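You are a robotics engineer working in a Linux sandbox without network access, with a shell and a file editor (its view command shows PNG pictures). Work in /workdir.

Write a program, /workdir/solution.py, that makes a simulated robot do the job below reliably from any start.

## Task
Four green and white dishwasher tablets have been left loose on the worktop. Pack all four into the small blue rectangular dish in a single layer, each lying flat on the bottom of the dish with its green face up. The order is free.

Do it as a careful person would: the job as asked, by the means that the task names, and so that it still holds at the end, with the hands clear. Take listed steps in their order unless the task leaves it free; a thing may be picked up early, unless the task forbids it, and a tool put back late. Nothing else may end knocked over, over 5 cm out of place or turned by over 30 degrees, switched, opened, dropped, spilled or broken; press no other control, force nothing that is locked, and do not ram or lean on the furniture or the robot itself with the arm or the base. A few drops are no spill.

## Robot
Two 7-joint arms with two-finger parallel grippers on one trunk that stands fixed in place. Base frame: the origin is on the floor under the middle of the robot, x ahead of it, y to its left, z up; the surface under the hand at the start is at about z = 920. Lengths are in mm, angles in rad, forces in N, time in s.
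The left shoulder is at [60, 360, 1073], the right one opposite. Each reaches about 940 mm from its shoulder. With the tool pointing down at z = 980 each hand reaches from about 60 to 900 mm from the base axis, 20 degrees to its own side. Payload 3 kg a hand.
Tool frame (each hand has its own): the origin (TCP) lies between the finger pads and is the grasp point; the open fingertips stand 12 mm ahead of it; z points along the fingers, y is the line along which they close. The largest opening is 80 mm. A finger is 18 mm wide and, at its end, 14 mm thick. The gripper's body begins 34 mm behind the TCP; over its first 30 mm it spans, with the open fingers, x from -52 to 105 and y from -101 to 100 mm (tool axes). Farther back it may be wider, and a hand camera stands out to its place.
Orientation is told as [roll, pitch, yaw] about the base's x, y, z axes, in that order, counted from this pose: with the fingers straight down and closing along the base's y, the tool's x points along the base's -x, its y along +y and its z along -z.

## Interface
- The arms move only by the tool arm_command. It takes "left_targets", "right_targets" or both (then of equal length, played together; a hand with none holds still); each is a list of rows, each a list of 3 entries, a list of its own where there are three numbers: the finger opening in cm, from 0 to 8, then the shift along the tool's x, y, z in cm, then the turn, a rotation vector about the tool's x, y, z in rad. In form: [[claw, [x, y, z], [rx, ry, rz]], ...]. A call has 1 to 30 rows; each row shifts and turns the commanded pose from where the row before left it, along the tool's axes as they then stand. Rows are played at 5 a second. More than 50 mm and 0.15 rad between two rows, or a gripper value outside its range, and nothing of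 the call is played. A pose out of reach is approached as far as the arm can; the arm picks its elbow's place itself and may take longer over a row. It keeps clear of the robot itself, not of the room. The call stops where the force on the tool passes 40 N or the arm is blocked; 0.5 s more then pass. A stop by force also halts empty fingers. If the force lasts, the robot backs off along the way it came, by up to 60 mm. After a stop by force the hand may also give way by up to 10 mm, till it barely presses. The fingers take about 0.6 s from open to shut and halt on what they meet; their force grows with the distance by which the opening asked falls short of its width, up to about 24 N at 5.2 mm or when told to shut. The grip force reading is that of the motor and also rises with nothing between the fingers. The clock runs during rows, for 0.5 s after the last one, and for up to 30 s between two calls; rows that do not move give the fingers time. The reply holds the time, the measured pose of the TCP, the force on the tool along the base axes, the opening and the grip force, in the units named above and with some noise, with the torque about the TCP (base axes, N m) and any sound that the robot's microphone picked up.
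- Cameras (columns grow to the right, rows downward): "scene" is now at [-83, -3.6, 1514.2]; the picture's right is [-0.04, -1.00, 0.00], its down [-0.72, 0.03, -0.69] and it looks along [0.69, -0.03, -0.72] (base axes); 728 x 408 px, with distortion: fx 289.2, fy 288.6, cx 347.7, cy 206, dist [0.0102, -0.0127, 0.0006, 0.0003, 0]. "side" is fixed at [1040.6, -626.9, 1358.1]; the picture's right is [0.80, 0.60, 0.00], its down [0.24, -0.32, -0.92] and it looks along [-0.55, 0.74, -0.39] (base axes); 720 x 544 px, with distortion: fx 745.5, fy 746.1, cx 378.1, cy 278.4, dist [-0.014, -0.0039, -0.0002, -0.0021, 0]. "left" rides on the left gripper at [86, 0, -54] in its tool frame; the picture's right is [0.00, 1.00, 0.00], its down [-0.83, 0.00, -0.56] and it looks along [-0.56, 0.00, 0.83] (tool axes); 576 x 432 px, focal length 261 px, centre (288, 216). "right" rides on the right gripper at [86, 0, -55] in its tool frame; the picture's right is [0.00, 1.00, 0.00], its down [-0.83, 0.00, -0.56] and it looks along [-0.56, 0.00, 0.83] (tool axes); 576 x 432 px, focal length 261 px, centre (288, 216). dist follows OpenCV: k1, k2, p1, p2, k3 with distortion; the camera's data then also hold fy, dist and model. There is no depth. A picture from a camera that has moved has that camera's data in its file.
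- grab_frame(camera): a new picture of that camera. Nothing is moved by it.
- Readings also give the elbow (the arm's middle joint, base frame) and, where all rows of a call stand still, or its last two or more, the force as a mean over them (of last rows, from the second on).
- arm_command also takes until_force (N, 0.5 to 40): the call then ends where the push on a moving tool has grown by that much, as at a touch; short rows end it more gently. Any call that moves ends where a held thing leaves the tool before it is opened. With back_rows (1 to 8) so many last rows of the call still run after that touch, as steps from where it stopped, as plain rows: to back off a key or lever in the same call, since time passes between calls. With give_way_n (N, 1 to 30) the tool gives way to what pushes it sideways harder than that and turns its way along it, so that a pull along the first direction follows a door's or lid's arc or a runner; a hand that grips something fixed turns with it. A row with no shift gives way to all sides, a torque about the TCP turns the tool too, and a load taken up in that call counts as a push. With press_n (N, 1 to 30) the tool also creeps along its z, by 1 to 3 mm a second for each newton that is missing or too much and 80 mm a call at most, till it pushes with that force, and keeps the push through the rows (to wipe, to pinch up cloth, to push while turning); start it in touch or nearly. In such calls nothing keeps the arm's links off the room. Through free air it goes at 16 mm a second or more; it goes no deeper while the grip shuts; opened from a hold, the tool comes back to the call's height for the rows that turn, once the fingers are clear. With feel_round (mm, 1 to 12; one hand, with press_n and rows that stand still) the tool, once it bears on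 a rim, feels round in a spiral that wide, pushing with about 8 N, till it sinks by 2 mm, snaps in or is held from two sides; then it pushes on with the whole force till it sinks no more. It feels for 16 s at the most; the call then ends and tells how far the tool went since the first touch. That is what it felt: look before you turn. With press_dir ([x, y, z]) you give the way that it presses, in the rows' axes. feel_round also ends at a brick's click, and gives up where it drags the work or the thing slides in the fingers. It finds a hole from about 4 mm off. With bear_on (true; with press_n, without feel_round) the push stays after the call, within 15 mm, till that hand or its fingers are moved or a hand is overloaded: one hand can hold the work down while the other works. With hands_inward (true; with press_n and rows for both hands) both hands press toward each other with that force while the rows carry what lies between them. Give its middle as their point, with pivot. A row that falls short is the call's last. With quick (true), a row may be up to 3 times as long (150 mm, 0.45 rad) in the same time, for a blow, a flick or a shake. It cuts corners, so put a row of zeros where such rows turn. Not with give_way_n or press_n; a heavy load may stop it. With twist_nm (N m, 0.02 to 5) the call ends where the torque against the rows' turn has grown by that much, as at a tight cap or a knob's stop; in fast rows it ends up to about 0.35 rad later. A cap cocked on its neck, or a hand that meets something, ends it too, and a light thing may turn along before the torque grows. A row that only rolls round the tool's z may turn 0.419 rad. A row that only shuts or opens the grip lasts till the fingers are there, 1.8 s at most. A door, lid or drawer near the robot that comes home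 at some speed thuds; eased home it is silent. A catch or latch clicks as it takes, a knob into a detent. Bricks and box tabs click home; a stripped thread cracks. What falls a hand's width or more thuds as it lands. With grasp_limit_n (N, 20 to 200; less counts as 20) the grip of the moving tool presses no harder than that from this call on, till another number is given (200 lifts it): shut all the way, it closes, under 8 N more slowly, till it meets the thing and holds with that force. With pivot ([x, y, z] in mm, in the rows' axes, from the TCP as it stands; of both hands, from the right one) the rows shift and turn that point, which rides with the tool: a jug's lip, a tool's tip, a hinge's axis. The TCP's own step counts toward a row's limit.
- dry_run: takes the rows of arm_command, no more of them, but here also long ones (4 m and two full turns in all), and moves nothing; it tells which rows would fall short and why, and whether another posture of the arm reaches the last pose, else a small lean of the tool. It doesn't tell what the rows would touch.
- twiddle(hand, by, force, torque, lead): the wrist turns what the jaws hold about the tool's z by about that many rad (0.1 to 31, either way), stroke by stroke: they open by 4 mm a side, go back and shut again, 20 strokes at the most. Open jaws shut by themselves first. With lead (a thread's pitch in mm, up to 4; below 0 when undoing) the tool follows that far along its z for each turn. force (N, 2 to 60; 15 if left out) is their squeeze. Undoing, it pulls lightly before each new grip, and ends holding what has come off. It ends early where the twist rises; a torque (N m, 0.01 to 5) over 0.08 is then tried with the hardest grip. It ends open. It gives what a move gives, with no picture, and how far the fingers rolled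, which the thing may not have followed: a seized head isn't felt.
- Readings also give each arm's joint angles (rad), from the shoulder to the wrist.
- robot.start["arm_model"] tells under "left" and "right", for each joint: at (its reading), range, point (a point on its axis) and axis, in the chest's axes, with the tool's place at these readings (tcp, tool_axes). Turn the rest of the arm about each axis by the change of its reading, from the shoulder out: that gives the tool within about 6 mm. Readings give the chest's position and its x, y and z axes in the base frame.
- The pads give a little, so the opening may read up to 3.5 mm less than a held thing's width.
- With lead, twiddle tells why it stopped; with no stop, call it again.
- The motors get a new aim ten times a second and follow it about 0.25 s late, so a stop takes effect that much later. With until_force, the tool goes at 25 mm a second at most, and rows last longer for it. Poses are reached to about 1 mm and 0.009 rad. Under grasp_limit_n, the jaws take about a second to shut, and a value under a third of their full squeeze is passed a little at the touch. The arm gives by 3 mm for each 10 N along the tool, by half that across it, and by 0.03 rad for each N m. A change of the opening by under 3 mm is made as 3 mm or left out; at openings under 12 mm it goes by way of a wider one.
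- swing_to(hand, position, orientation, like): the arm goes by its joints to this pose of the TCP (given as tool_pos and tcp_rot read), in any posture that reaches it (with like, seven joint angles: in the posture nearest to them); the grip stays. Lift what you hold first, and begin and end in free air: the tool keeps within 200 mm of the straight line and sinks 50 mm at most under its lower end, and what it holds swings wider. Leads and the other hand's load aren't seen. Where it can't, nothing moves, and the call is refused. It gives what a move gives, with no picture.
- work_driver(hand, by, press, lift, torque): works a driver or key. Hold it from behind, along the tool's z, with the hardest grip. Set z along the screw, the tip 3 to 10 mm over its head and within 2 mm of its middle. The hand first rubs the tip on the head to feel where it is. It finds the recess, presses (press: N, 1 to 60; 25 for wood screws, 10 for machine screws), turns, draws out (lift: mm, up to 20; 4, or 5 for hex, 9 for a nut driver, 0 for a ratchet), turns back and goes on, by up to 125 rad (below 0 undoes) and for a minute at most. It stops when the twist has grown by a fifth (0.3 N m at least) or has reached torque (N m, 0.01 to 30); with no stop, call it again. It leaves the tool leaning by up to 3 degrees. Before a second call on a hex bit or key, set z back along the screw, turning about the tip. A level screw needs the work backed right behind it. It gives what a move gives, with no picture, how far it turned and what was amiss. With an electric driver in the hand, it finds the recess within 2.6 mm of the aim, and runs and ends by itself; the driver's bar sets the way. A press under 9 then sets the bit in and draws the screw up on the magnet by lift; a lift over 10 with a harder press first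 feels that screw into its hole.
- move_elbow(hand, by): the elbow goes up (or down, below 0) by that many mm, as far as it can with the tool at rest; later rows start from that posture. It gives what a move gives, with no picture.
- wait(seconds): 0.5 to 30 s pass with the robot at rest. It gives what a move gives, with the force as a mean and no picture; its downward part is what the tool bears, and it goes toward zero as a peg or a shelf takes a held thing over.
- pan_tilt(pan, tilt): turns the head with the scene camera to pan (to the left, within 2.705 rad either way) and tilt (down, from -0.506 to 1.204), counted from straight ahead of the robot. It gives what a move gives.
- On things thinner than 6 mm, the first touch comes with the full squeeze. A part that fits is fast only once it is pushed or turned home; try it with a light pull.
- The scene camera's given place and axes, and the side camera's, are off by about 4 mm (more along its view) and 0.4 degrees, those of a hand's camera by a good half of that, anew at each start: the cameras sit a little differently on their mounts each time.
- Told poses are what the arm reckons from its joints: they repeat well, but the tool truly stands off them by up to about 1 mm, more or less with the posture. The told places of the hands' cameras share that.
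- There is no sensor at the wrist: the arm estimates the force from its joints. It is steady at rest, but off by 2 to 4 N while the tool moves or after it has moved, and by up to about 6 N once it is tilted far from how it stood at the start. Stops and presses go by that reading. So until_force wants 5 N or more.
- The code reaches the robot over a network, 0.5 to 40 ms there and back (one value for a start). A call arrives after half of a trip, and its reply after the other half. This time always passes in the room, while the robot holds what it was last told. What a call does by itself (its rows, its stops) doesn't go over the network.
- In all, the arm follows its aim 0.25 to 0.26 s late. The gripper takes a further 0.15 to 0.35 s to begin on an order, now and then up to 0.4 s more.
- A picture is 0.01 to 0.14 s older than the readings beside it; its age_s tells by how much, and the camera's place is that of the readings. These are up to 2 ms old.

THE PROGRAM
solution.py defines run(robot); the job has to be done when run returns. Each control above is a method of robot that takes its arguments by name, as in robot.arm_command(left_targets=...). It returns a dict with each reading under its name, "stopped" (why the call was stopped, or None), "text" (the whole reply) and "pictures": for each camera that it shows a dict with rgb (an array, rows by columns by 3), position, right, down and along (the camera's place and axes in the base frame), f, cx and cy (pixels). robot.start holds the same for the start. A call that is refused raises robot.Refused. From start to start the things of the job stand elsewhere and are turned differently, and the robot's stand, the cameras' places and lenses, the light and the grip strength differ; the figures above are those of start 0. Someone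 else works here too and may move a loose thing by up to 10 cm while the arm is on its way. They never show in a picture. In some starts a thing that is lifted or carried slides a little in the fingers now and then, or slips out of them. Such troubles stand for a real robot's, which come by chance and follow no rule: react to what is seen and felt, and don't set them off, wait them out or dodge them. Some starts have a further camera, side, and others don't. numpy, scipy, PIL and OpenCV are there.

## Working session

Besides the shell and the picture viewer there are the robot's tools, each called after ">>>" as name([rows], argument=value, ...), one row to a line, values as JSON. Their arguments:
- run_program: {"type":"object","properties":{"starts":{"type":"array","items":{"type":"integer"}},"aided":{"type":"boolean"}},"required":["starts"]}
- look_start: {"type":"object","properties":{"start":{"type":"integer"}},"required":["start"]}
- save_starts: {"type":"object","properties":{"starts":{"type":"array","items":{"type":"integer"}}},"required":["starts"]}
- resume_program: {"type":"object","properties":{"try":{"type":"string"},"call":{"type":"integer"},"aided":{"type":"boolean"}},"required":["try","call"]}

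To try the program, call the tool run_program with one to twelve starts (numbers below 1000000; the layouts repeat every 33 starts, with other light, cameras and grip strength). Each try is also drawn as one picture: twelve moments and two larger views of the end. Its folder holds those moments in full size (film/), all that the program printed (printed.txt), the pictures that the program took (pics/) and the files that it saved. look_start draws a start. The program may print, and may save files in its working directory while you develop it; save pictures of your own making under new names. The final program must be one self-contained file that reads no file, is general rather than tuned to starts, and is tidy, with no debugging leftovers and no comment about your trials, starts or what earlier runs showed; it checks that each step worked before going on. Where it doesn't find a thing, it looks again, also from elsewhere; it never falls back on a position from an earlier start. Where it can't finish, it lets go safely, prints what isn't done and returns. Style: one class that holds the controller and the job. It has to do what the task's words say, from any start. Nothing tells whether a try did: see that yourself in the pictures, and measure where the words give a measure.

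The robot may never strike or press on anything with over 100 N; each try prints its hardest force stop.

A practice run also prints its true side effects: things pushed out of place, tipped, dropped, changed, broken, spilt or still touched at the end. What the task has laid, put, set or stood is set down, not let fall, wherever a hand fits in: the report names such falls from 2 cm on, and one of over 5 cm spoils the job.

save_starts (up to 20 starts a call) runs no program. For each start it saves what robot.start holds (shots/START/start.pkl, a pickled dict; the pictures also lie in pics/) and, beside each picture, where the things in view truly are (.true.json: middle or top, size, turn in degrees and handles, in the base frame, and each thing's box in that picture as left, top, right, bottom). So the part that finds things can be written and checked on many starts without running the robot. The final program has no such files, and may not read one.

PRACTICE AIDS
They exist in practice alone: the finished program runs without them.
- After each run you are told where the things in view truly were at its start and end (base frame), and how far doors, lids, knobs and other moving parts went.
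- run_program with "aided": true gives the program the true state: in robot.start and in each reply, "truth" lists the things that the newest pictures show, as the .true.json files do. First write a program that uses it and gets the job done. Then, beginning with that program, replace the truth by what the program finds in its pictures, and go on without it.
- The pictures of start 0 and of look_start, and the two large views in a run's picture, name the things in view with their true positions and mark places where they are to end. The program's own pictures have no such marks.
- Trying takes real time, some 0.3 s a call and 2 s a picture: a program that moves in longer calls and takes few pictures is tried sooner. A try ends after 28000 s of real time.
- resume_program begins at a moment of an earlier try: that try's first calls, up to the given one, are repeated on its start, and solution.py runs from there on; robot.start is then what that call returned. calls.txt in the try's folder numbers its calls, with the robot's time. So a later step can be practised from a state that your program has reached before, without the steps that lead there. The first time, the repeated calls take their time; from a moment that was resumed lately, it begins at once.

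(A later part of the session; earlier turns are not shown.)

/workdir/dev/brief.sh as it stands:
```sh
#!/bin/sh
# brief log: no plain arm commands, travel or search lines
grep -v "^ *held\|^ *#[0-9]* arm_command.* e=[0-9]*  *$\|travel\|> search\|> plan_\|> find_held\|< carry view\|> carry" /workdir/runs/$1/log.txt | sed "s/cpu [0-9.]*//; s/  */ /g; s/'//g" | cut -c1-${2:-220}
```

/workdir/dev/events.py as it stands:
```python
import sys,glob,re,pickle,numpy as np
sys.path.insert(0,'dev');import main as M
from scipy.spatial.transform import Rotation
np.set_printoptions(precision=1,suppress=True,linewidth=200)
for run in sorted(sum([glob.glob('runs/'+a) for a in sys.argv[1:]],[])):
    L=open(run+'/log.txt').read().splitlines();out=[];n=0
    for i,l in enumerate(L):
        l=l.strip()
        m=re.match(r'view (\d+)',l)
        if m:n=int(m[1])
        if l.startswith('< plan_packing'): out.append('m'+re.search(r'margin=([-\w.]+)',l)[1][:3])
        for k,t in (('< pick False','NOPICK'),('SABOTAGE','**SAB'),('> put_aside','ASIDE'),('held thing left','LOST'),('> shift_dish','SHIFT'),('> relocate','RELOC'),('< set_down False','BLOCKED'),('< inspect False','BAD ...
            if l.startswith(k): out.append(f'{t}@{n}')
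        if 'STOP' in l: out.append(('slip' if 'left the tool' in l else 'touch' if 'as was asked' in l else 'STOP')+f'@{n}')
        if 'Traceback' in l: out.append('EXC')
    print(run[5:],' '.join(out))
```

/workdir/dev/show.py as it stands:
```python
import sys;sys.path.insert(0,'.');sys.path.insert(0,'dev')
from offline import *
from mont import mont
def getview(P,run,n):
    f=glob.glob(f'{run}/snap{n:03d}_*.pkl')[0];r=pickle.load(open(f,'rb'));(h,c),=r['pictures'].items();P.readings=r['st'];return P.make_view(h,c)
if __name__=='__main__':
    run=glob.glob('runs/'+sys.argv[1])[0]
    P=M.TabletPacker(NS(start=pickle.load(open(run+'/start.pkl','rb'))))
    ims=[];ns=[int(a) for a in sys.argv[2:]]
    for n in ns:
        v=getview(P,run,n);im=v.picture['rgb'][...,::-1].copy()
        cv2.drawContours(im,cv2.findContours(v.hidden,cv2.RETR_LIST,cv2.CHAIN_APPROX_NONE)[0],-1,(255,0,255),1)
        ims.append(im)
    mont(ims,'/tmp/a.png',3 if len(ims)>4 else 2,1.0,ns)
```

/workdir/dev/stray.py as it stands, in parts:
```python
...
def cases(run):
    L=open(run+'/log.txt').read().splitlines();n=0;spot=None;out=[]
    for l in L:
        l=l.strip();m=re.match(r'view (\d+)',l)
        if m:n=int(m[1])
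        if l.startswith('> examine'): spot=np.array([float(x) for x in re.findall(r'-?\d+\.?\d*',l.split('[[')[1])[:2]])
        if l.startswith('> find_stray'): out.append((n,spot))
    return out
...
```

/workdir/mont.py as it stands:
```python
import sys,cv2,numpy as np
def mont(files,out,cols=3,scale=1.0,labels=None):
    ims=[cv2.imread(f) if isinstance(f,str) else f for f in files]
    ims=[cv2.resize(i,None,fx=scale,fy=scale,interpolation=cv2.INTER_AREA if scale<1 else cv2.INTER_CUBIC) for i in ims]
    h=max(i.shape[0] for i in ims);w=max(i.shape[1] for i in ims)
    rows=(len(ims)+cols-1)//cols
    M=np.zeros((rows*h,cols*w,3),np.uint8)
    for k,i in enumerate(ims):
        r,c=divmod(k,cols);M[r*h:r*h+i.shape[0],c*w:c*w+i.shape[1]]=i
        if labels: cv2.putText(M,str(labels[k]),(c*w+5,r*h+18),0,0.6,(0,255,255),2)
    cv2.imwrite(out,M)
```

```bash
cd /workdir; python3 dev/events.py '013*' | cut -c1-700; sh dev/brief.sh 013_start129 260 | awk '/SABOTAGE/{c++} c>=1' | head -90
```

```text
013_start127 survey@0 m4.3 slip@9 m4.9 **SAB@13 m1.0 m2.1 m2.2 **SAB@25 exam@27 RESCUE@31 DRAG@31 touch@31 exam@33 RESCUE@37 RELOC@37 DRAG@37 touch@37 exam@39 RESCUE@43 RELOC@43 ASIDE@44 exam@48 RESCUE@52 NOSEIZE@52 exam@56 RESCUE@60 NOSEIZE@60 exam@62 RESCUE@66 NOSEIZE@66 exam@68 RESCUE@72 NOSEIZE@72 exam@74 RESCUE@78 NOSEIZE@78 exam@80 RESCUE@84 NOSEIZE@84 exam@86 RESCUE@90 NOSEIZE@90 exam@92 RESCUE@96 NOSEIZE@96 exam@98 RESCUE@102 NOSEIZE@102 exam@104 RESCUE@108 NOSEIZE@108 exam@110 RESCUE@114 NOSEIZE@114 exam@116 RESCUE@120 NOSEIZE@120 exam@122 RESCUE@126 NOSEIZE@126 exam@128 RESCUE@132 NOSEIZE@132 exam@134 RESCUE@138 NOSEIZE@138 exam@140 RESCUE@144 NOSEIZE@144 exam@146 RESCUE@150 NOSEIZ
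013_start128 survey@0 m4.5 slip@9 m4.5 m4.4 **SAB@17 exam@19 RESCUE@23 DRAG@23 touch@23 exam@25 RESCUE@29 ASIDE@29 exam@33 RESCUE@37 ASIDE@37 exam@41 RESCUE@45 ASIDE@45 m4.2 m3.2 slip@54 m3.2 m3.2 RELOC@64 ASIDE@65 slip@65 m3.3 **SAB@70 exam@72 RESCUE@76 NOSEIZE@76 exam@78 RESCUE@82 NOSEIZE@82 exam@84 RESCUE@88 NOSEIZE@88 exam@90 RESCUE@94 NOSEIZE@94 exam@96 RESCUE@100 NOSEIZE@100 exam@102 RESCUE@106 NOSEIZE@106 exam@108 RESCUE@112 NOSEIZE@112 exam@114 RESCUE@118 NOSEIZE@118 exam@120 RESCUE@124 NOSEIZE@124 exam@126 RESCUE@130 NOSEIZE@130 exam@132 RESCUE@136 NOSEIZE@136 exam@138 RESCUE@142 NOSEIZE@142 exam@144 RESCUE@148 NOSEIZE@148 exam@150 RESCUE@154 NOSEIZE@154 exam@156 RESCUE@160 NOSEIZE@
013_start129 survey@0 m4.3 m4.3 **SAB@14 m4.3 m4.3 **SAB@22 exam@24 RESCUE@28 RELOC@28 DRAG@28 touch@28 exam@30 RESCUE@34 DRAG@34 touch@34 exam@36 RESCUE@40 DRAG@40 touch@40 exam@44 RESCUE@48 RELOC@48 DRAG@48 touch@48 exam@50 RESCUE@54 RELOC@54 DRAG@54 touch@54 exam@56 RESCUE@60 RELOC@60 DRAG@60 touch@60 exam@62 RESCUE@66 touch@66 NOSEIZE@66 exam@68 RESCUE@72 NOSEIZE@72 exam@74 RESCUE@78 NOSEIZE@78 exam@80 RESCUE@84 NOSEIZE@84 exam@86 RESCUE@90 NOSEIZE@90 exam@92 RESCUE@96 NOSEIZE@96 exam@98 RESCUE@102 NOSEIZE@102 exam@104 RESCUE@108 NOSEIZE@108 exam@110 RESCUE@114 NOSEIZE@114 exam@116 RESCUE@120 NOSEIZE@120 exam@122 RESCUE@126 NOSEIZE@126 exam@128 RESCUE@132 NOSEIZE@132 exam@134 RESCUE@138 
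013_start130 survey@0 m5.8 NOPICK@9 m4.9 m4.9 m4.9 **SAB@21 m4.9 **SAB@25 exam@27 RESCUE@31
013_start131 survey@0 m3.0 m4.0 **SAB@14 m3.7 **SAB@18 m-in RELOC@20 ASIDE@21 m1.0 m0.6
 SABOTAGE [-24. -8.] -37
 > inspect t=88.6 [] 
 view 15 right dish ([713.37 -28.74 1.57], err[-1.6 1.3 0.1]) [([633.16 -71.56 2.51], 920.0, err[-1.8 1.4 -0.2]), ([689.77 -53.6 0.02], 924.0, err[-1.2 1.4 0.2]), ([731.71 -49.61 -0.02], 924.0, err[-2.3 1.4 -0.2])] known 2 1
 view 16 right dish ([713.53 -28.08 1.57], err[-1.5 1.9 -0. ]) [([689.87 -53.41 0.02], 924.0, err[-1.1 1.6 -0. ]), ([731.89 -49.18 -0.01], 924.0, err[-2.1 1.8 0.2])] known 2 1
 < inspect True 
 < plan_packing {cost=0.30, margin=4.30, slots=[[10. 0. 1.75 35. 4.3 0.15] [40. 0. 1.75 35. 4.3 0.09]]} 
 < plan_transfer [{hand=right, pose=[475.98 64.35 936.11 1.75 -0.21], span=35.00, opening=49.00, cost=0.02}, [713.28 -16.64 940.11 1.75 -0.21]] 
 > pick t=96.8 [{hand=right, pose=[475.98 64.35 936.11 1.75 -0.21], span=35.00, opening=49.00, cost=0.02}] 
 view 17 right dish None [([478.25 62.37 0.2 ], 920.0, err[-0.8 1.4 0.3])] known 2 2
 > seize t=100.7 
 < seize True 
 < pick True 
 view 18 right dish ([713.91 -28.27 1.57], err[-1.1 1.7 0.1]) [([690.63 -53.78 0.02], 924.0, err[-0.4 1.2 0.4]), ([732.82 -49.81 -0.02], 924.0, err[-1.2 1.2 -0.3]), ([633.98 -71.68 2.51], 920.0, err[-1. 1.3 -0.3])] known 1 2
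 > set_down t=109.3 [[714. -17.04 940.83 1.75 -0.21]] 
 > inspect t=115.7 [] 
 view 19 right dish ([713.52 -28.63 1.57], err[-1.5 1.4 -0. ]) [([633.42 -71.49 2.51], 920.0, err[-1.6 1.5 -0.4]), ([690.14 -53.41 0.02], 924.0, err[-0.9 1.6 0.1]), ([712.8 -18.43 0.17], 924.0, err[-2.2 1.6 -0.2]), ([732.17 -49.41 -0.03], 924.0, err[-1.8 1.6 -
 view 20 right dish ([713.78 -28.37 1.57], err[-1.2 1.6 -0. ]) [([633.08 -71.55 5.64], 920.0, err[-1.9 1.5 -1.1]), ([689.81 -53.59 0.02], 924.0, err[-1.2 1.4 -0.1]), ([712.99 -18.43 0.17], 924.0, err[-2. 1.6 -0.2]), ([732.51 -49.48 -0.02], 924.0, err[-1.5 1.5 
 < inspect True 
 < plan_packing {cost=0.16, margin=4.30, slots=[[40. 0. 1.75 35. 4.3 0.16]]} 
 < plan_transfer [{hand=right, pose=[632.2 -72.71 936.11 0.92 0.21], span=35.00, opening=44.00, cost=0.38}, [714.06 10.19 940.11 1.74 0.21]] 
 > pick t=120.4 [{hand=right, pose=[632.2 -72.71 936.11 0.92 0.21], span=35.00, opening=44.00, cost=0.38}] 
 view 21 right dish None [([634.28 -72.09 2.51], 920.0, err[-0.7 0.9 -0.2])] known 1 3
 > seize t=125.0 
 < seize True 
 < pick True 
 view 22 right dish ([714.2 -28.07 1.57], err[-0.8 1.9 0.2]) [([714.15 -18.26 0.18], 924.0, err[-0.8 1.7 0.4]), ([690.78 -53.7 0.03], 924.0, err[-0.2 1.3 0.8]), ([733.51 -49.64 -0.02], 924.0, err[-0.5 1.4 -0.2])] known 0 3
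 SABOTAGE [22. 38.] -7
 > inspect t=138.0 [] 
 view 23 right dish ([713.35 -28.66 1.57], err[-1.7 1.3 0.1]) [([689.64 -53.54 0.04], 924.0, err[-1.4 1.5 1.1]), ([720.05 -18.59 0. ], 924.0, err[-1.9 1.4 -1. ]), ([731.71 -49.38 -0.03], 924.0, err[-2.3 1.6 -0.5])] known 0 3
 TRUE odd [([688.0, -9.0, 941.0], 90, -11.0)]
 view 24 right dish ([713.65 -28.39 1.57], err[-1.4 1.6 0.1]) [([690.12 -53.81 0.03], 924.0, err[-0.9 1.2 0.6]), ([720.31 -18.45 0. ], 924.0, err[-1.7 1.6 -0.8]), ([731.89 -49.57 -0.02], 924.0, err[-2.1 1.4 -0.1])] known 0 3
 < inspect True 
 > examine t=143.3 [[713.65 -28.39]] 
 view 25 right dish ([713.49 -28.66 1.57], err[-1.5 1.3 0.1]) [([689.92 -53.59 0.03], 924.0, err[-1.1 1.4 0.6]), ([719.99 -18.57 0.01], 924.0, err[-2. 1.4 -0.5]), ([731.84 -49.4 -0.02], 924.0, err[-2.2 1.6 0. ])] known 0 3
 view 26 right dish ([713.42 -28.4 1.57], err[-1.6 1.6 0.1]) [([689.29 -53.57 0.02], 924.0, err[-1.7 1.4 0.3]), ([720.12 -18.46 0.01], 924.0, err[-1.9 1.5 -0.5]), ([731.99 -49.36 -0.02], 924.0, err[-2. 1.6 -0.2])] known 0 3
 view 27 right dish ([713.27 -28.23 1.57], err[-1.7 1.8 0.1]) [([689.83 -53.81 0.01], 924.0, err[-1.2 1.2 -0.3]), ([720.19 -18.41 0.01], 924.0, err[-1.8 1.6 -0.5]), ([731.84 -49.61 -0.02], 924.0, err[-2.2 1.4 -0.1])] known 0 3
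 view 28 right dish ([713.75 -28.27 1.57], err[-1.3 1.7 -0. ]) [([689.54 -53.5 0.02], 924.0, err[-1.5 1.5 0.1]), ([719.78 -18.23 0.01], 924.0, err[-2.2 1.8 -0.3]), ([731.91 -49.36 -0.02], 924.0, err[-2.1 1.6 0.1])] known 0 3
 > find_stray t=151.2 
 < find_stray {middle=[684.59 -6.48 938.5 ], axes=[[ 0.05 0.31 0.95] [-0.03 0.95 -0.31] [-1. -0.02 0.06]]} 
 < examine {middle=[684.59 -6.48 938.5 ], axes=[[ 0.05 0.31 0.95] [-0.03 0.95 -0.31] [-1. -0.02 0.06]]} 
 > rescue t=151.2 [{middle=[684.59 -6.48 938.5 ], axes=[[ 0.05 0.31 0.95] [-0.03 0.95 -0.31] [-1. -0.02 0.06]]}] 
 < plan_drag {hand=left, cost=0.06} 
 < plan_righting {hand=right, pose=[688.88 0.1 946.34 1.25 -0.2 ], span=13.00, opening=23.11, cost=3.34, end_pitch=-0.20} 
 > relocate t=151.2 [[{place=[690.1 -53.39 0.03], base=924.00}, {place=[720.44 -18.27 0. ], base=924.00}]] 
 < plan_drag {hand=left, cost=0.49} 
 > drag t=151.2 [left, [[690.1 -56.39 949. -0. 0. ] [690.1 -61.05 949. -0. 0. ] [690.1 -65.72 949. -0. 0. ] [690.1 -70.39 949. -0. 0. ]]] 
 #87 arm_command l n=10 t=168.3 p=[690.4 -55.9 948.9] r=[-0. 0. 0.] F=[-0.8 -1.3 3.2] w=0.0 e=1220 STOP stopped in row 9 (left hand): the force on the tool changed by as much as was asked; the commanded pose now lies on the rows line, as far along as the tool 
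 < relocate True 
 < rescue True 
 > inspect t=171.0 [] 
 view 29 left dish ([714.25 -28.52 1.57], err[-0.8 2.5 0. ]) [([690.53 -64.42 0.01], 924.0, err[-0.5 2.6 0.7]), ([720.76 -18.46 -0.01], 924.0, err[-0.2 2.5 -1.5]), ([732.48 -49.5 -0.02], 924.0, err[-0.5 2.5 -0.1])] known 0 2
 TRUE odd [([687.0, -9.0, 941.0], 90, -5.0)]
 view 30 left dish ([713.61 -29.21 1.57], err[-1.4 1.8 -0.1]) [([689.86 -65.38 0.02], 924.0, err[-1.1 1.6 0.9]), ([720.36 -19.33 0.01], 924.0, err[-0.6 1.7 -0.6]), ([732.01 -50.55 -0.02], 924.0, err[-1. 1.4 -0.3])] known 0 2
 < inspect True 
 > examine t=178.8 [[713.61 -29.21]] 
 view 31 left dish ([714.52 -28.61 1.57], err[-0.5 2.4 0. ]) [([690.76 -64.43 0.01], 924.0, err[-0.2 2.6 0.3]), ([721.11 -18.44 -0.01], 924.0, err[ 0.1 2.6 -1.6]), ([732.82 -49.58 -0.03], 924.0, err[-0.2 2.4 -0.5])] known 0 3
 view 32 left dish ([714.36 -29.06 1.57], err[-0.6 1.9 -0.2]) [([690.25 -64.94 0.01], 924.0, err[-0.8 2.1 0.4]), ([721.12 -19.02 0.01], 924.0, err[ 0.1 2. -0.7]), ([732.86 -50.17 -0.02], 924.0, err[-0.1 1.8 -0. ])] known 0 3
 view 33 left dish ([714.14 -28.88 1.57], err[-0.9 2.1 -0.1]) [([690.57 -65.04 3.15], 924.0, err[-0.4 2. 0.5]), ([720.87 -19.16 0. ], 924.0, err[-0.1 1.8 -0.9]), ([732.49 -50.28 -0.02], 924.0, err[-0.5 1.7 -0.2])] known 0 3
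 view 34 left dish ([714.47 -29. 1.57], err[-0.5 2. -0. ]) [([690.48 -65. 0.01], 924.0, err[-0.5 2. 0.8]), ([720.58 -18.99 0.01], 924.0, err[-0.4 2. -0.6]), ([732.52 -50.32 -0.02], 924.0, err[-0.5 1.7 0. ])] known 0 3
 > find_stray t=186.3 
 < find_stray {middle=[685.27 -6.99 939.63], axes=[[-0. 0.29 0.96] [-0.02 0.96 -0.29] [-1. -0.02 0. ]]} 
 < examine {middle=[685.27 -6.99 939.63], axes=[[-0. 0.29 0.96] [-0.02 0.96 -0.29] [-1. -0.02 0. ]]} 
 > rescue t=186.3 [{middle=[685.27 -6.99 939.63], axes=[[-0. 0.29 0.96] [-0.02 0.96 -0.29] [-1. -0.02 0. ]]}] 
 < plan_drag {hand=left, cost=0.04} 
 > drag t=186.3 [left, [[682.67 -5.49 969.42 0. 0. ] [678.63 -3.16 969.42 0. 0. ] [674.59 -0.83 969.42 0. 0. ] [670.55 1.51 969.42 0. 0. ]]] 
 #104 arm_command l n=10 t=198.6 p=[683.2 -5.6 970.4] r=[-0. -0.01 0. ] F=[-0.2 -1.3 2. ] w=0.0 e=1262 STOP stopped in row 9 (left hand): the force on the tool changed by as much as was asked; the commanded pose now lies on the rows line, as far along as the t
 < rescue True 
 > inspect t=201.3 [] 
 view 35 left dish ([707.31 -26.14 1.57], err[-0.7 1.9 -0.3]) [([683.35 -61.81 0. ], 924.0, err[-0.6 2.2 0.3]), ([713.81 -16.09 -0.01], 924.0, err[-1.2 1.9 -0.5]), ([725.75 -47.3 -0.03], 924.0, err[-1.3 1.7 0.4])] known 0 3
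 TRUE odd [([676.0, -3.0, 941.0], 90, -5.0)]
 view 36 left dish ([707.38 -26.54 1.56], err[-0.6 1.5 -0.4]) [([683.7 -62.48 0.01], 924.0, err[-0.3 1.5 0.3]), ([714.29 -16.67 -0. ], 924.0, err[-0.7 1.3 -0.2]), ([725.89 -47.97 -0.03], 924.0, err[-1.1 1. 0.5])] known 0 3
 < inspect True 
 > examine t=208.2 [[671.08 1.4 ]] 
 view 37 left dish ([707.55 -26.32 1.56], err[-0.5 1.7 -0.4]) [([684.04 -62.02 0. ], 924.0, err[0. 2. 0.1]), ([714.31 -16.35 -0. ], 924.0, err[-0.7 1.7 -0.2]), ([726.18 -47.55 -0.03], 924.0, err[-0.8 1.4 0.4])] known 0 3
 view 38 left dish ([707.21 -26.57 1.57], err[-0.8 1.4 -0.3]) [([683.18 -62.32 -0.01], 924.0, err[-0.8 1.7 -0.4]), ([714.24 -16.69 0. ], 924.0, err[-0.8 1.3 0.1]), ([725.96 -48.03 -0.02], 924.0, err[-1. 1. 0.8])] known 0 3
 view 39 left dish ([707.11 -26.82 1.56], err[-0.9 1.2 -0.4]) [([682.97 -62.8 -0.01], 924.0, err[-1. 1.2 -0.6]), ([713.97 -17.02 -0. ], 924.0, err[-1. 1. -0.]), ([725.69 -48.34 -0.03], 924.0, err[-1.3 0.7 0.4])] known 0 3
 view 40 left dish ([707.59 -26.4 1.56], err[-0.4 1.6 -0.4]) [([683.51 -62.3 -0.01], 924.0, err[-0.5 1.7 -0.6]), ([714.11 -16.62 -0. ], 924.0, err[-0.9 1.4 -0.1]), ([726.11 -47.91 -0.03], 924.0, err[-0.9 1.1 0.1])] known 0 3
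 > find_stray t=215.4 
 < find_stray {middle=[674.14 -1.32 940.1 ], axes=[[-0.01 -0.3 0.95] [ 0.03 -0.95 -0.3 ] [ 1. 0.03 0.02]]} 
 < examine {middle=[674.14 -1.32 940.1 ], axes=[[-0.01 -0.3 0.95] [ 0.03 -0.95 -0.3 ] [ 1. 0.03 0.02]]} 
 > rescue t=215.4 [{middle=[674.14 -1.32 940.1 ], axes=[[-0.01 -0.3 0.95] [ 0.03 -0.95 -0.3 ] [ 1. 0.03 0.02]]}] 
 < plan_drag {hand=left, cost=0.07} 
 > drag t=215.4 [left, [[672.64 1.27 970.04 -0. 0. ] [670.31 5.32 970.04 -0. 0. ] [667.98 9.36 970.04 -0. 0. ] [665.64 13.4 970.04 -0. 0. ]]] 
 #121 arm_command l n=10 t=227.2 p=[673. 1.1 970.5] r=[ 0. -0. -0.] F=[-0.3 -0.8 0.6] w=0.0 e=1276 STOP stopped in row 10 (left hand): the force on the tool changed by as much as was asked; the commanded pose now lies on the rows line, as far along as the tool
 < rescue True 
 > inspect t=229.8 [] 
 view 41 left dish ([700.01 -19.75 1.54], err[-1. 2.3 0.2]) [([675.29 -54.69 -0.03], 924.0, err[-0.7 2.3 0.2]), ([706.91 -9.87 -0.03], 924.0, err[-1.1 2.1 -0.6]), ([717.97 -41.41 -0.05], 924.0, err[-1. 2.6 -0. ])] known 0 3
 TRUE odd [([669.0, 7.0, 941.0], 90, -4.0)]
 view 42 left dish ([699.74 -20.16 1.54], err[-1.3 1.8 0.2]) [([675.08 -55.43 -0.03], 924.0, err[-0.9 1.6 0.5]), ([706.8 -10.49 -0.04], 924.0, err[-1.2 1.5 -1. ]), ([717.8 -42.16 -0.05], 924.0, err[-1.2 1.8 0.2])] known 0 3
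 view 43 left dish ([700.19 -19.84 1.54], err[-0.8 2.2 0.2]) [([675.47 -55. -0.02], 924.0, err[-0.5 2. 0.9]), ([718.22 -41.53 -0.06], 924.0, err[-0.8 2.5 -0.2]), ([706.94 -9.99 -0.03], 924.0, err[-1.1 2. -0.6])] known 0 3
```

```bash
cd /workdir; grep -v "^ *view\|plan_packing" runs/013_start128/log.txt | awk '/SABOTAGE/{c++} c>=2' | sed "s/cpu [0-9.]*//; s/  */ /g; s/'//g" | cut -c1-260 | grep -v "travel" | sed -n 1,70p
```

```text
 SABOTAGE [-13. -5.] -40
 held [ 4.2 0.3 -9.3] 1
 #213 arm_command r n=2 t=373.5 p=[813.2 -2.8 982.3] r=[-0. -0.42 0.38] F=[ 0.4 1.1 -0.4] w=24.6 e=1172 
 #214 arm_command r n=1 t=374.7 p=[813.3 -2.9 982.3] r=[-0. -0.42 0.38] F=[ 0.6 1. -0.1] w=36.7 e=1172 
 > inspect t=374.7 [] 
 #215 arm_command r n=25 t=380.2 p=[ 753. -38.8 1060.5] r=[-0. 0.42 2.94] F=[0.1 0.8 1. ] w=79.9 e=1267 
 TRUE odd [([839.0, 8.0, 941.0], 90, 176.0)]
 #217 arm_command r n=4 t=382.1 p=[ 774.9 69.8 1060.3] r=[-0. 0.42 2.94] F=[-0.8 0.6 0. ] w=79.9 e=1185 
 < inspect True 
 > examine t=382.1 [[804.71 7.43]] 
 #219 arm_command r n=7 t=384.5 p=[ 799.9 -74.2 1060.9] r=[ 0. 0.42 -2.67] F=[-1.2 1.5 0.1] w=79.9 e=1273 
 #221 arm_command r n=4 t=386.3 p=[ 714.5 -38.2 1060.1] r=[ 0. 0.42 -2.67] F=[-1. 0.7 -1. ] w=79.9 e=1322 
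 #223 arm_command r n=4 t=388.1 p=[ 736.2 50.7 1060.1] r=[ 0. 0.42 -2.67] F=[-0.6 -0.9 0.5] w=79.9 e=1272 
 #225 arm_command r n=4 t=390.0 p=[ 822. 15.7 1060. ] r=[ 0. 0.42 -2.67] F=[-1.5 1.2 1.9] w=79.9 e=1203 
 > find_stray t=390.0 
 < find_stray {middle=[840.71 8.89 938.02], axes=[[-0.05 0.37 0.93] [-0.06 -0.93 0.37] [ 1. -0.03 0.07]]} 
 < examine {middle=[840.71 8.89 938.02], axes=[[-0.05 0.37 0.93] [-0.06 -0.93 0.37] [ 1. -0.03 0.07]]} 
 > rescue t=390.0 [{middle=[840.71 8.89 938.02], axes=[[-0.05 0.37 0.93] [-0.06 -0.93 0.37] [ 1. -0.03 0.07]]}] 
 > plan_righting t=390.0 [{middle=[840.71 8.89 938.02], axes=[[-0.05 0.37 0.93] [-0.06 -0.93 0.37] [ 1. -0.03 0.07]]}, [{place=[777.78 22.49 0.4 ], base=924.00}, {place=[796.42 -22.92 0.4 ], base=924.00}, {place=[815.32 37.4 0.38], base=924.00}]] 
 < plan_righting {hand=left, pose=[839.23 12.58 944.96 -1.19 0.52], span=13.00, opening=29.54, cost=2.23, end_pitch=0.52} 
 #227 arm_command r n=29 t=399.1 p=[ 378.3 -478.4 1119.9] r=[ 0. -0. -0.] F=[-0.2 1.2 0.6] w=79.9 e=1288 
 held [ 4. -1.3 -49.1] 90
 #228 arm_command l n=21 t=404.0 p=[838.7 12.2 990.1] r=[ 0. -0.52 -1.19] F=[-0.1 -0.1 3.1] w=28.9 e=1165 
 > seize t=404.0 
 held [ 4.3 -1.5 -49.4] 90
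 #229 arm_command l n=1 t=404.8 p=[838.8 12.5 990.4] r=[ 0. -0.52 -1.19] F=[-0.1 0. 3. ] w=28.9 e=1165 
 held [ 4.7 -2.1 -3.6] 90
 #230 arm_command l n=10 t=407.3 p=[839.2 13.1 944.6] r=[ 0. -0.52 -1.19] F=[0.2 1.2 1.3] w=28.9 e=1150 
 held [ 5. -1.1 -3.6] 90
 #231 arm_command l n=1 t=412.8 p=[839.2 13.1 945.6] r=[ 0. -0.52 -1.19] F=[-0.1 2.3 2. ] w=15.9 e=1150 
 held [ 4.8 -0.9 -3.7] 90
 #232 arm_command l n=1 t=413.9 p=[839.1 12.8 944.7] r=[ 0. -0.52 -1.19] F=[0.3 1.9 1.7] w=30.0 e=1150 
 held [ 4.3 -1.5 -49.7] 90
 #233 arm_command l n=4 t=415.3 p=[839.8 12.6 990.7] r=[ 0. -0.52 -1.19] F=[0.6 1.2 1.1] w=30.0 e=1164 
 < seize False 
 < rescue True 
 > inspect t=415.3 [] 
 #234 arm_command l n=23 t=420.4 p=[ 776.4 -54.6 1060.3] r=[-0. 0.42 -2.93] F=[-0.3 2.7 1.7] w=79.9 e=1206 
 TRUE odd [([840.0, 8.0, 941.0], 90, -164.0)]
 #236 arm_command l n=4 t=422.2 p=[ 753. 52.6 1060.4] r=[-0. 0.42 -2.93] F=[-1.6 0.1 1.2] w=79.9 e=1292 
 < inspect True 
 > examine t=422.2 [[803.05 6.07]] 
 #238 arm_command l n=4 t=424.1 p=[ 753.2 -58.6 1059.8] r=[-0. 0.42 3.02] F=[-0.2 0.2 2.4] w=79.9 e=1244 
 #240 arm_command l n=4 t=425.9 p=[ 703. 18.3 1060.1] r=[0. 0.42 3.02] F=[-1.2 1.9 2.3] w=79.9 e=1313 
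 #242 arm_command l n=4 t=427.7 p=[ 770.9 81.3 1060.1] r=[0. 0.42 3.02] F=[-2.9 1. 2.4] w=79.9 e=1287 
 #244 arm_command l n=4 t=429.6 p=[ 821.5 3.6 1060.1] r=[-0. 0.42 3.02] F=[-2.5 0.2 2.5] w=79.9 e=1207 
 > find_stray t=429.6 
 < find_stray {middle=[839.7 6.97 937.73], axes=[[-0.08 0.4 0.91] [-0.04 -0.92 0.4 ] [ 1. -0. 0.08]]} 
 < examine {middle=[839.7 6.97 937.73], axes=[[-0.08 0.4 0.91] [-0.04 -0.92 0.4 ] [ 1. -0. 0.08]]} 
 > rescue t=429.6 [{middle=[839.7 6.97 937.73], axes=[[-0.08 0.4 0.91] [-0.04 -0.92 0.4 ] [ 1. -0. 0.08]]}] 
 > plan_righting t=429.6 [{middle=[839.7 6.97 937.73], axes=[[-0.08 0.4 0.91] [-0.04 -0.92 0.4 ] [ 1. -0. 0.08]]}, [{place=[776.09 20.13 0.42], base=924.00}, {place=[794.88 -25.02 0.41], base=924.00}, {place=[813.34 35.21 0.39], base=924.00}]] 
 < plan_righting {hand=left, pose=[838.1 10.61 944.67 -1.16 0.52], span=13.00, opening=29.88, cost=2.52, end_pitch=0.52} 
 held [ 3.4 1.2 -48.2] 90
 #246 arm_command l n=27 t=438.1 p=[837.5 10.6 989.2] r=[-0.01 -0.52 -1.16] F=[-0.7 1.2 2. ] w=29.7 e=1171 
 > seize t=438.1 
 held [ 2.9 0.5 -48.1] 90
 #247 arm_command l n=1 t=438.8 p=[838.4 10.5 989.1] r=[-0. -0.52 -1.16] F=[0.3 1.6 2.3] w=29.7 e=1169 
 held [ 3.5 0.9 -3.8] 90
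 #248 arm_command l n=10 t=441.4 p=[837.8 10.8 944.8] r=[-0. -0.52 -1.16] F=[0.8 0.9 1.8] w=29.7 e=1156 
 held [ 3.1 -0.1 -4. ] 90
 #249 arm_command l n=1 t=446.9 p=[837.8 10.9 945. ] r=[-0. -0.52 -1.16] F=[0.4 1.3 2.6] w=15.9 e=1156 
 held [ 3.6 -1.3 -4. ] 90
 #250 arm_command l n=1 t=448.0 p=[837.8 10.8 945. ] r=[ 0. -0.52 -1.16] F=[1.2 1.4 3.4] w=30.0 e=1156 
 held [ 2.9 -1.4 -49. ] 90
 #251 arm_command l n=4 t=449.3 p=[838.1 10.2 990. ] r=[ 0. -0.52 -1.16] F=[-0.1 -0.5 0.4] w=30.0 e=1170 
 < seize False 
 < rescue True 
 > inspect t=449.3 [] 
 #252 arm_command l n=23 t=454.6 p=[ 774.4 -58. 1059.9] r=[ 0. 0.42 -2.93] F=[-2. 0.2 2. ] w=79.9 e=1210 
 TRUE odd [([838.0, 7.0, 941.0], 90, -164.0)]
```

```bash
cd /workdir; for s in 127 128 129 130; do echo == $s; grep "TRUE odd\|< find_stray\|> seize\|< seize\|< plan_righting\|> drag\|> put_aside\|SABOT" runs/013_start$s/log.txt | awk '/SABOTAGE/{c++} c>=1' | sed "s/cpu [0-9.]*//; s/  */ /g; s/'//g" | grep -v "> seize" | cut -c1-170 | head -32; done
```

```text
== 127
 SABOTAGE [30. 2.] -35
 < seize True 
 < seize True 
 < seize True 
 SABOTAGE [34. 42.] -3
 TRUE odd [([723.0, 58.0, 941.0], 90, -176.0)]
 < find_stray {middle=[721.29 55.87 938.41], axes=[[-0.03 0.21 0.98] [-0.01 -0.98 0.21] [ 1. -0. 0.03]]} 
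 > drag t=175.4 [left, [[718.69 54.37 968.13 0. 0. ] [714.65 52.03 968.13 0. 0. ] [710.61 49.7 968.13 0. 0. ] [706.57 47.37 968.13 0. 0. ]]] 
 TRUE odd [([710.0, 52.0, 941.0], 90, -175.0)]
 < find_stray {middle=[708.8 49.73 939.83], axes=[[ 0.05 -0.21 0.98] [-0.01 0.98 0.21] [-1. -0.02 0.05]]} 
 < plan_righting {hand=right, pose=[707.54 55.6 947.83 1.78 0. ], span=13.00, opening=28.67, cost=2.57, end_pitch=0.00} 
 > drag t=204.0 [left, [[744.73 49.59 949. 0.52 0. ] [740.69 47.26 949. 0.52 0. ] [736.65 44.92 949. 0.52 0. ] [732.61 42.59 949. 0.52 0. ]]] 
 TRUE odd [([710.0, 52.0, 941.0], 90, -174.0)]
 < find_stray {middle=[709.04 48.64 939.11], axes=[[ 0.05 -0.22 0.97] [-0.07 0.97 0.23] [-1. -0.08 0.04]]} 
 < plan_righting {hand=left, pose=[710.59 49. 946.95 -2.91 0.2 ], span=25.00, opening=41.84, cost=1.22, end_pitch=-0.80} 
 < seize True 
 > put_aside t=245.8 [-0.21] 
 TRUE odd [([710.0, 52.0, 941.0], 90, -172.0)]
 < find_stray {middle=[708.36 49.51 938.38], axes=[[-0.02 0.18 0.98] [-0.01 -0.98 0.18] [ 1. -0.01 0.02]]} 
 < plan_righting {hand=right, pose=[708.36 49.51 946.38 1.75 0. ], span=13.00, opening=27.83, cost=2.41, end_pitch=0.00} 
 < seize False 
 TRUE odd [([710.0, 51.0, 941.0], 90, -161.0)]
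 < find_stray {middle=[709.9 50.56 940.26], axes=[[ 0.07 -0.16 0.99] [ 0.05 0.99 0.15] [-1. 0.04 0.07]]} 
 < plan_righting {hand=left, pose=[709.9 50.56 948.26 -1.41 0. ], span=13.00, opening=29.64, cost=2.11, end_pitch=0.00} 
 < seize False 
 TRUE odd [([712.0, 51.0, 941.0], 90, -162.0)]
 < find_stray {middle=[710.54 48.59 939.14], axes=[[-0.05 0.17 0.98] [ 0.02 -0.98 0.17] [ 1. 0.03 0.05]]} 
 < plan_righting {hand=left, pose=[710.27 50.16 946.98 -1.4 0.2 ], span=13.00, opening=28.80, cost=2.10, end_pitch=0.20} 
 < seize False 
 TRUE odd [([713.0, 51.0, 941.0], 90, -161.0)]
 < find_stray {middle=[710.68 48.61 938.25], axes=[[ 0.04 -0.18 0.98] [-0.02 0.98 0.18] [-1. -0.03 0.04]]} 
 < plan_righting {hand=right, pose=[710.98 47.05 946.09 1.76 0.2 ], span=13.00, opening=28.25, cost=2.10, end_pitch=0.20} 
== 128
 SABOTAGE [-49. 41.] -4
 TRUE odd [([795.0, -34.0, 931.0], 180, 159.0)]
 < find_stray {middle=[797.25 -33.47 930.07], axes=[[ 0.93 -0.36 -0.02] [-0.36 -0.92 -0.17] [ 0.05 0.16 -0.99]]} 
 > drag t=117.3 [right, [[797.48 -31.6 952.95 0.52 0.21] [799.82 -27.56 952.95 0.52 0.21] [802.15 -23.51 952.95 0.52 0.21] [804.48 -19.47 952.95 0.52 0.21]]] 
 TRUE odd [([803.0, -22.0, 931.0], 180, 159.0)]
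 < find_stray {middle=[804.56 -21.89 930.19], axes=[[-0.93 0.35 -0.06] [ 0.36 0.92 -0.17] [-0.01 -0.18 -0.98]]} 
 < plan_righting {hand=left, pose=[808.32 -21.2 940.86 -0.37 0.35], span=25.00, opening=34.97, cost=3.73, end_pitch=-0.80} 
 < seize True 
 > put_aside t=164.3 [-0.80] 
 TRUE odd [([593.0, -52.0, 927.0], 180, -141.0)]
 < find_stray {middle=[593.37 -52.8 925.77], axes=[[-0.78 -0.62 0. ] [-0.62 0.78 -0.01] [ 0. -0.01 -1. ]]} 
 < plan_righting {hand=left, pose=[590.89 -49.69 937.39 -0.9 0.52], span=35.00, opening=49.04, cost=1.91, end_pitch=-0.80} 
 < seize True 
 > put_aside t=205.5 [-0.80] 
 TRUE odd [([576.0, -32.0, 932.0], 90, -172.0)]
 < find_stray {middle=[575.99 -34.31 931.75], axes=[[ 0.99 -0.01 -0.14] [ 0.14 0.06 0.99] [ 0. -1. 0.06]]} 
 < plan_righting {hand=right, pose=[575.2 -28.62 937.32 1.71 -0.8 ], span=35.00, opening=49.02, cost=0.28, end_pitch=0.52} 
 < seize True 
 > put_aside t=245.2 [0.52] 
 < seize True 
 < seize True 
 < seize True 
 < seize True 
 > put_aside t=348.1 [0.00] 
 < seize True 
 SABOTAGE [-13. -5.] -40
 TRUE odd [([839.0, 8.0, 941.0], 90, 176.0)]
 < find_stray {middle=[840.71 8.89 938.02], axes=[[-0.05 0.37 0.93] [-0.06 -0.93 0.37] [ 1. -0.03 0.07]]} 
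 < plan_righting {hand=left, pose=[839.23 12.58 944.96 -1.19 0.52], span=13.00, opening=29.54, cost=2.23, end_pitch=0.52} 
 < seize False 
 TRUE odd [([840.0, 8.0, 941.0], 90, -164.0)]
 < find_stray {middle=[839.7 6.97 937.73], axes=[[-0.08 0.4 0.91] [-0.04 -0.92 0.4 ] [ 1. -0. 0.08]]} 
== 129
 SABOTAGE [-24. -8.] -37
 < seize True 
 < seize True 
 SABOTAGE [22. 38.] -7
 TRUE odd [([688.0, -9.0, 941.0], 90, -11.0)]
 < find_stray {middle=[684.59 -6.48 938.5 ], axes=[[ 0.05 0.31 0.95] [-0.03 0.95 -0.31] [-1. -0.02 0.06]]} 
 < plan_righting {hand=right, pose=[688.88 0.1 946.34 1.25 -0.2 ], span=13.00, opening=23.11, cost=3.34, end_pitch=-0.20} 
 > drag t=151.2 [left, [[690.1 -56.39 949. -0. 0. ] [690.1 -61.05 949. -0. 0. ] [690.1 -65.72 949. -0. 0. ] [690.1 -70.39 949. -0. 0. ]]] 
 TRUE odd [([687.0, -9.0, 941.0], 90, -5.0)]
 < find_stray {middle=[685.27 -6.99 939.63], axes=[[-0. 0.29 0.96] [-0.02 0.96 -0.29] [-1. -0.02 0. ]]} 
 > drag t=186.3 [left, [[682.67 -5.49 969.42 0. 0. ] [678.63 -3.16 969.42 0. 0. ] [674.59 -0.83 969.42 0. 0. ] [670.55 1.51 969.42 0. 0. ]]] 
 TRUE odd [([676.0, -3.0, 941.0], 90, -5.0)]
 < find_stray {middle=[674.14 -1.32 940.1 ], axes=[[-0.01 -0.3 0.95] [ 0.03 -0.95 -0.3 ] [ 1. 0.03 0.02]]} 
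 > drag t=215.4 [left, [[672.64 1.27 970.04 -0. 0. ] [670.31 5.32 970.04 -0. 0. ] [667.98 9.36 970.04 -0. 0. ] [665.64 13.4 970.04 -0. 0. ]]] 
 TRUE odd [([669.0, 7.0, 941.0], 90, -4.0)]
 < find_stray {middle=[667.54 9.17 940.2 ], axes=[[ 0.01 0.3 0.95] [-0.04 0.95 -0.3 ] [-1. -0.03 0.02]]} 
 < plan_righting {hand=right, pose=[665.74 3.44 948.2 1.27 0. ], span=13.00, opening=27.72, cost=2.70, end_pitch=0.00} 
 > drag t=248.2 [left, [[707.36 -7.5 949. 0.52 0. ] [707.36 -2.83 949. 0.52 0. ] [707.36 1.84 949. 0.52 0. ] [707.36 6.5 949. 0.52 0. ]]] 
 TRUE odd [([669.0, 7.0, 941.0], 90, -10.0)]
 < find_stray {middle=[667.33 10.02 939.9 ], axes=[[-0.04 -0.28 0.96] [ 0.01 -0.96 -0.28] [ 1. -0.01 0.04]]} 
 < plan_righting {hand=right, pose=[665.67 4.26 947.9 1.29 0. ], span=13.00, opening=28.36, cost=2.60, end_pitch=0.00} 
 > drag t=280.7 [left, [[704.58 4. 949. 0.52 0. ] [699.91 4. 949. 0.52 0. ] [695.24 4. 949. 0.52 0. ] [690.58 4. 949. 0.52 0. ]]] 
 TRUE odd [([667.0, 8.0, 941.0], 90, 2.0)]
 < find_stray {middle=[662.59 9.93 940.99], axes=[[-0.13 0.07 0.99] [ 0.02 1. -0.07] [-0.99 0.01 -0.13]]} 
 < plan_righting {hand=right, pose=[662.59 9.93 948.99 1.5 0. ], span=13.00, opening=31.41, cost=2.06, end_pitch=0.00} 
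 > drag t=312.8 [left, [[696.8 3.26 949. -2.62 0. ] [701.47 3.26 949. -2.62 0. ] [706.14 3.26 949. -2.62 0. ] [710.8 3.26 949. -2.62 0. ]]] 
 TRUE odd [([667.0, 8.0, 941.0], 90, 1.0)]
 < find_stray {middle=[665.13 9.4 940.59], axes=[[ 0.03 0.07 1. ] [-0.02 1. -0.07] [-1. -0.02 0.03]]} 
 < plan_righting {hand=right, pose=[663.03 7.94 948.43 1.5 0.2 ], span=13.00, opening=22.13, cost=2.96, end_pitch=0.20} 
 < seize False 
 TRUE odd [([666.0, 8.0, 941.0], 90, 174.0)]
 < find_stray {middle=[663.33 10.59 939.66], axes=[[-0.05 -0.05 1. ] [-0.04 -1. -0.05] [ 1. -0.04 0.05]]} 
== 130
 SABOTAGE [3. 5.] -40
 < seize True 
 SABOTAGE [-20. 17.] -28
 TRUE odd [([697.0, 6.0, 944.0], 0, -17.0)]
 < find_stray {middle=[ 747.95 -128.55 926.96], axes=[[-0.02 1. 0. ] [ 1. 0.02 -0.09] [-0.09 -0. -1. ]]} 
```

```bash
cd /workdir; cat dev/stray.py; python3 dev/show.py 013_start130 28 29 30 31
```

```text
"""replay a run's views and, at each find_stray in its log, fit and draw"""
import sys,re;sys.path.insert(0,'/workdir/dev')
from offline import *
from mont import mont
from itertools import product
def cases(run):
    L=open(run+'/log.txt').read().splitlines();n=0;spot=None;out=[]
    for l in L:
        l=l.strip();m=re.match(r'view (\d+)',l)
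        if m:n=int(m[1])
        if l.startswith('> examine'): spot=np.array([float(x) for x in re.findall(r'-?\d+\.?\d*',l.split('[[')[1])[:2]])
        if l.startswith('> find_stray'): out.append((n,spot))
    return out
def state(run,upto):
    P,views,_=load(run);P.calibrate(views[:8])
    for v in views[:upto+2]: P.aim_view(v)
    for v in views[:8]+views[upto-4:upto+2]: P.absorb(v)
    a,b=views[upto-4:upto-2]
    P.tablets=P.loose()+[x for x in a.tablets if x.base==M.DISH_FLOOR and any(M.place_gap(x.place,y.place,8)<3 for y in b.tablets)]
    truth=pickle.load(open(glob.glob(f'{run}/snap{upto:03d}*')[0],'rb')).get('truth',[])
    return P,views[upto-2:upto+2],[t for t in truth if t['name']=='dishwasher tablet']
def draw(P,views,s,spot):
    ims=[]
    for v in views:
        im=v.picture['rgb'][...,::-1].copy();c=P.project(v.matrix,np.r_[s.middle if s else np.r_[spot,930]])
        x0,y0=int(np.clip(c[0]-60,0,456)),int(np.clip(c[1]-60,0,312));im=cv2.resize(im[y0:y0+120,x0:x0+120],None,fx=2.5,fy=2.5,interpolation=cv2.INTER_CUBIC)
        if s:
            C=np.array(list(product((-1,1),repeat=3)));p=(P.project(v.matrix,s.middle+C*M.SIZE/2@s.axes.T)-[x0,y0]+.5)*2.5
            for i in range(8):
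                for j in range(i):
                    if (C[i]!=C[j]).sum()==1: cv2.line(im,tuple(p[i].astype(int).tolist()),tuple(p[j].astype(int).tolist()),(0,255,255) if C[i,2]+C[j,2]==2 else (0,0,255),1)
        ims.append(im)
    return ims
if __name__=='__main__':
    ims=[]
    for a in sys.argv[1:]:
        run,*ks=a.split(':');run='runs/'+run
        for n,spot in cases(run):
            if ks and str(n) not in ks: continue
            P,views,truth=state(run,n);t=time.time();s=P.find_stray(views,spot)
            T=s and truth and min(truth,key=lambda t:np.linalg.norm(t.get('centre',[0,0,0])-s.middle))
            print(run,n,len(P.tablets),s and (s.middle,round(np.degrees(np.arccos(s.axes[2,2]))),int(s.area),int(s.extent)),'true',T and (T['centre'],T.get('tilt')),round(time.time()-t,1))
            if s: 
                g=P.plan_righting(s,P.tablets);print('   ',g and (g.hand,g.pose,g.span,round(g.opening),g.end_pitch,round(g.cost,2)))
            ims+=draw(P,views,s,spot)
    mont(ims,'/tmp/a.png',4,1.0)
```

View /tmp/a.png

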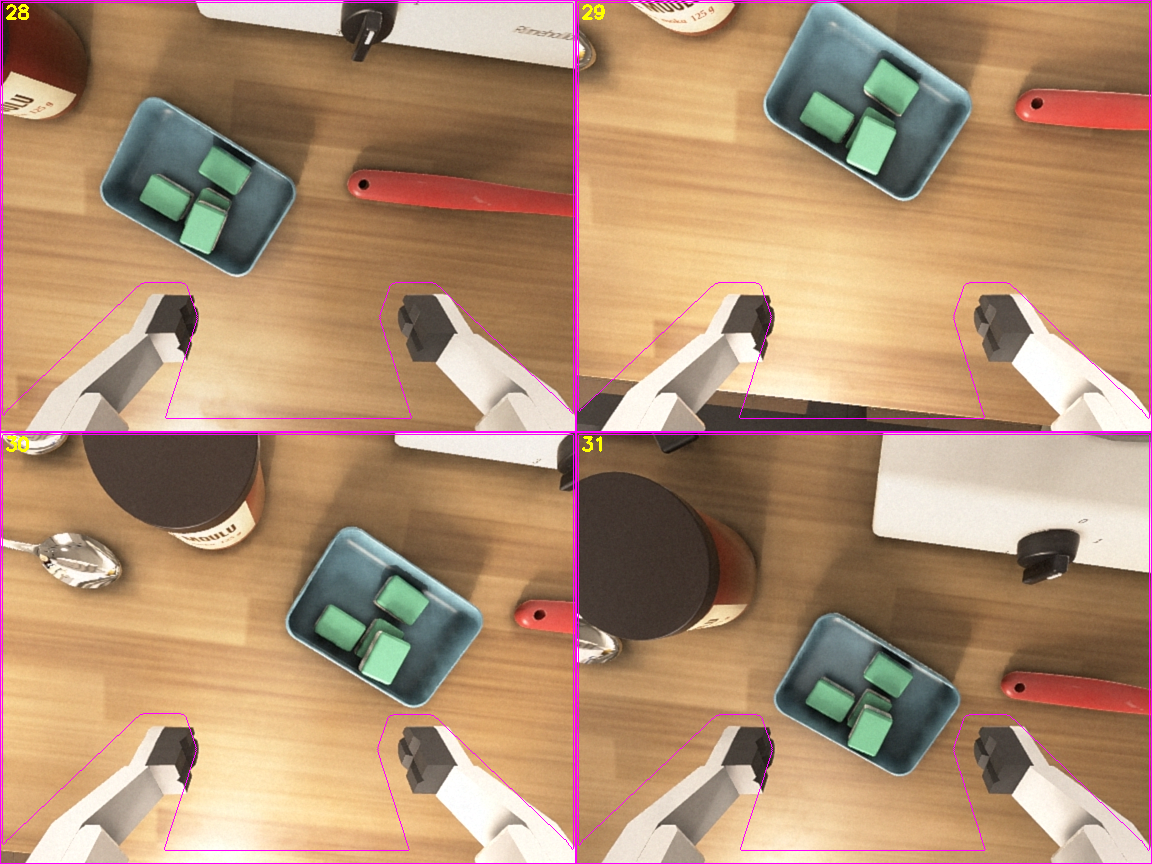

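```bash
cd /workdir; python3 dev/stray.py 013_start128:23,33,41,76 013_start127:31 2>&1 | cut -c1-200
```

```text
runs/013_start127 31 3 (array([721.3,  55.7, 938. ]), 88, 266, 560) true ([723.0, 58.0, 941.0], 90) 2.7
    None
```

```bash
cd /workdir; python3 - <<'E'
import sys;sys.path.insert(0,'dev')
from stray import *
for r in (127,128,129,130): print(r,[n for n,_ in cases(f'runs/013_start{r}')][:14])
E
grep -n "view" runs/013_start128/log.txt | sed -n 17,24p | cut -c1-100
```

```text
127 [31, 37, 43, 52, 60, 66, 72, 78, 84, 90, 96, 102, 108, 114]
128 [23, 29, 37, 45, 76, 82, 88, 94, 100, 106, 112, 118, 124, 130]
129 [28, 34, 40, 48, 54, 60, 66, 72, 78, 84, 90, 96, 102, 108]
130 [31]
108:   view 14 right dish ('[803.84   7.27   1.95]', 'err[1.8 0.3 0.8]') [('[587.22 122.89   4.34]',
112:   view 15 right dish ('[804.54   6.85   1.95]', 'err[ 2.5 -0.2  0.7]') [('[702.43  67.42   4.85
122:   view 16 right dish None [('[587.61 122.29   1.2 ]', 920.0, 'err[ 1.6 -1.7  0.8]')] known 3 1
135:   view 17 right dish ('[804.25   6.71   1.95]', 'err[ 2.2 -0.3  0.8]') [('[776.48  20.65   0.4 
136: < carry view cpu 0.1
145:   view 18 right dish ('[803.65   7.39   1.95]', 'err[1.7 0.4 0.6]') [('[ 719.93 -244.51    1.25
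150:   view 19 right dish ('[804.69   7.09   1.95]', 'err[2.7 0.1 0.6]') [('[702.43  67.67   1.71]',
156:   view 20 right dish ('[803.05   6.86   1.95]', 'err[ 1.  -0.1  0.7]') [('[701.3   67.75   1.71
```

```bash
cd /workdir; sed -n 1,60p dev/offline.py | grep -n "def load" -A16; ls runs/013_start128/snap02*; python3 dev/stray.py 013_start128:23 2>&1 | tail -5
```

```text
6:def load(run):
7-    st=pickle.load(open(run+'/start.pkl','rb'))
8-    P=M.TabletPacker(NS(start=st))
9-    views=[P.make_view(h,st['pictures'][h]) for h in M.SIDE];truth={}
10-    for f in sorted(glob.glob(run+'/snap*.pkl')):
11-        r=pickle.load(open(f,'rb'));(h,c),=r['pictures'].items();P.readings=r['st'];views.append(P.make_view(h,c))
12-        for t in r.get('truth',[]):
13-            if 'tablet' in t['name'] and 'centre' in t: truth[tuple(t['centre'])]=t
14-    return P,views,list(truth.values())
15-def err(place,truth):
16-    t=min(truth,key=lambda t:np.hypot(*(place[:2]-t['centre'][:2])))
17-    return np.r_[place[:2]-t['centre'][:2],np.degrees(M.half_turn(place[2]-np.radians(t['yaw'])))]
18-def mapimg(P):
19-    P.clearance(np.zeros((1,3)))
20-    H=(P.distances<0.1).sum(0)
21-    im=cv2.applyColorMap((H*7).astype(np.uint8),cv2.COLORMAP_TURBO);im[H==0]=255;im[(H==0)&~P.seen[0]]=200
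22-    px=lambda q:np.rint((q[:,:2]-M.MAP_ORIGIN[:2])/M.CELL).astype(np.int32)
runs/013_start128/snap020_right.pkl
runs/013_start128/snap021_right.pkl
runs/013_start128/snap022_right.pkl
runs/013_start128/snap023_right.pkl
runs/013_start128/snap024_right.pkl
runs/013_start128/snap025_right.pkl
runs/013_start128/snap026_right.pkl
runs/013_start128/snap027_right.pkl
runs/013_start128/snap028_right.pkl
runs/013_start128/snap029_right.pkl
runs/013_start128 23 4 (array([797.4, -33.3, 929.7]), 173, 812, 983) true ([795.0, -34.0, 931.0], 180) 2.6
    None
```

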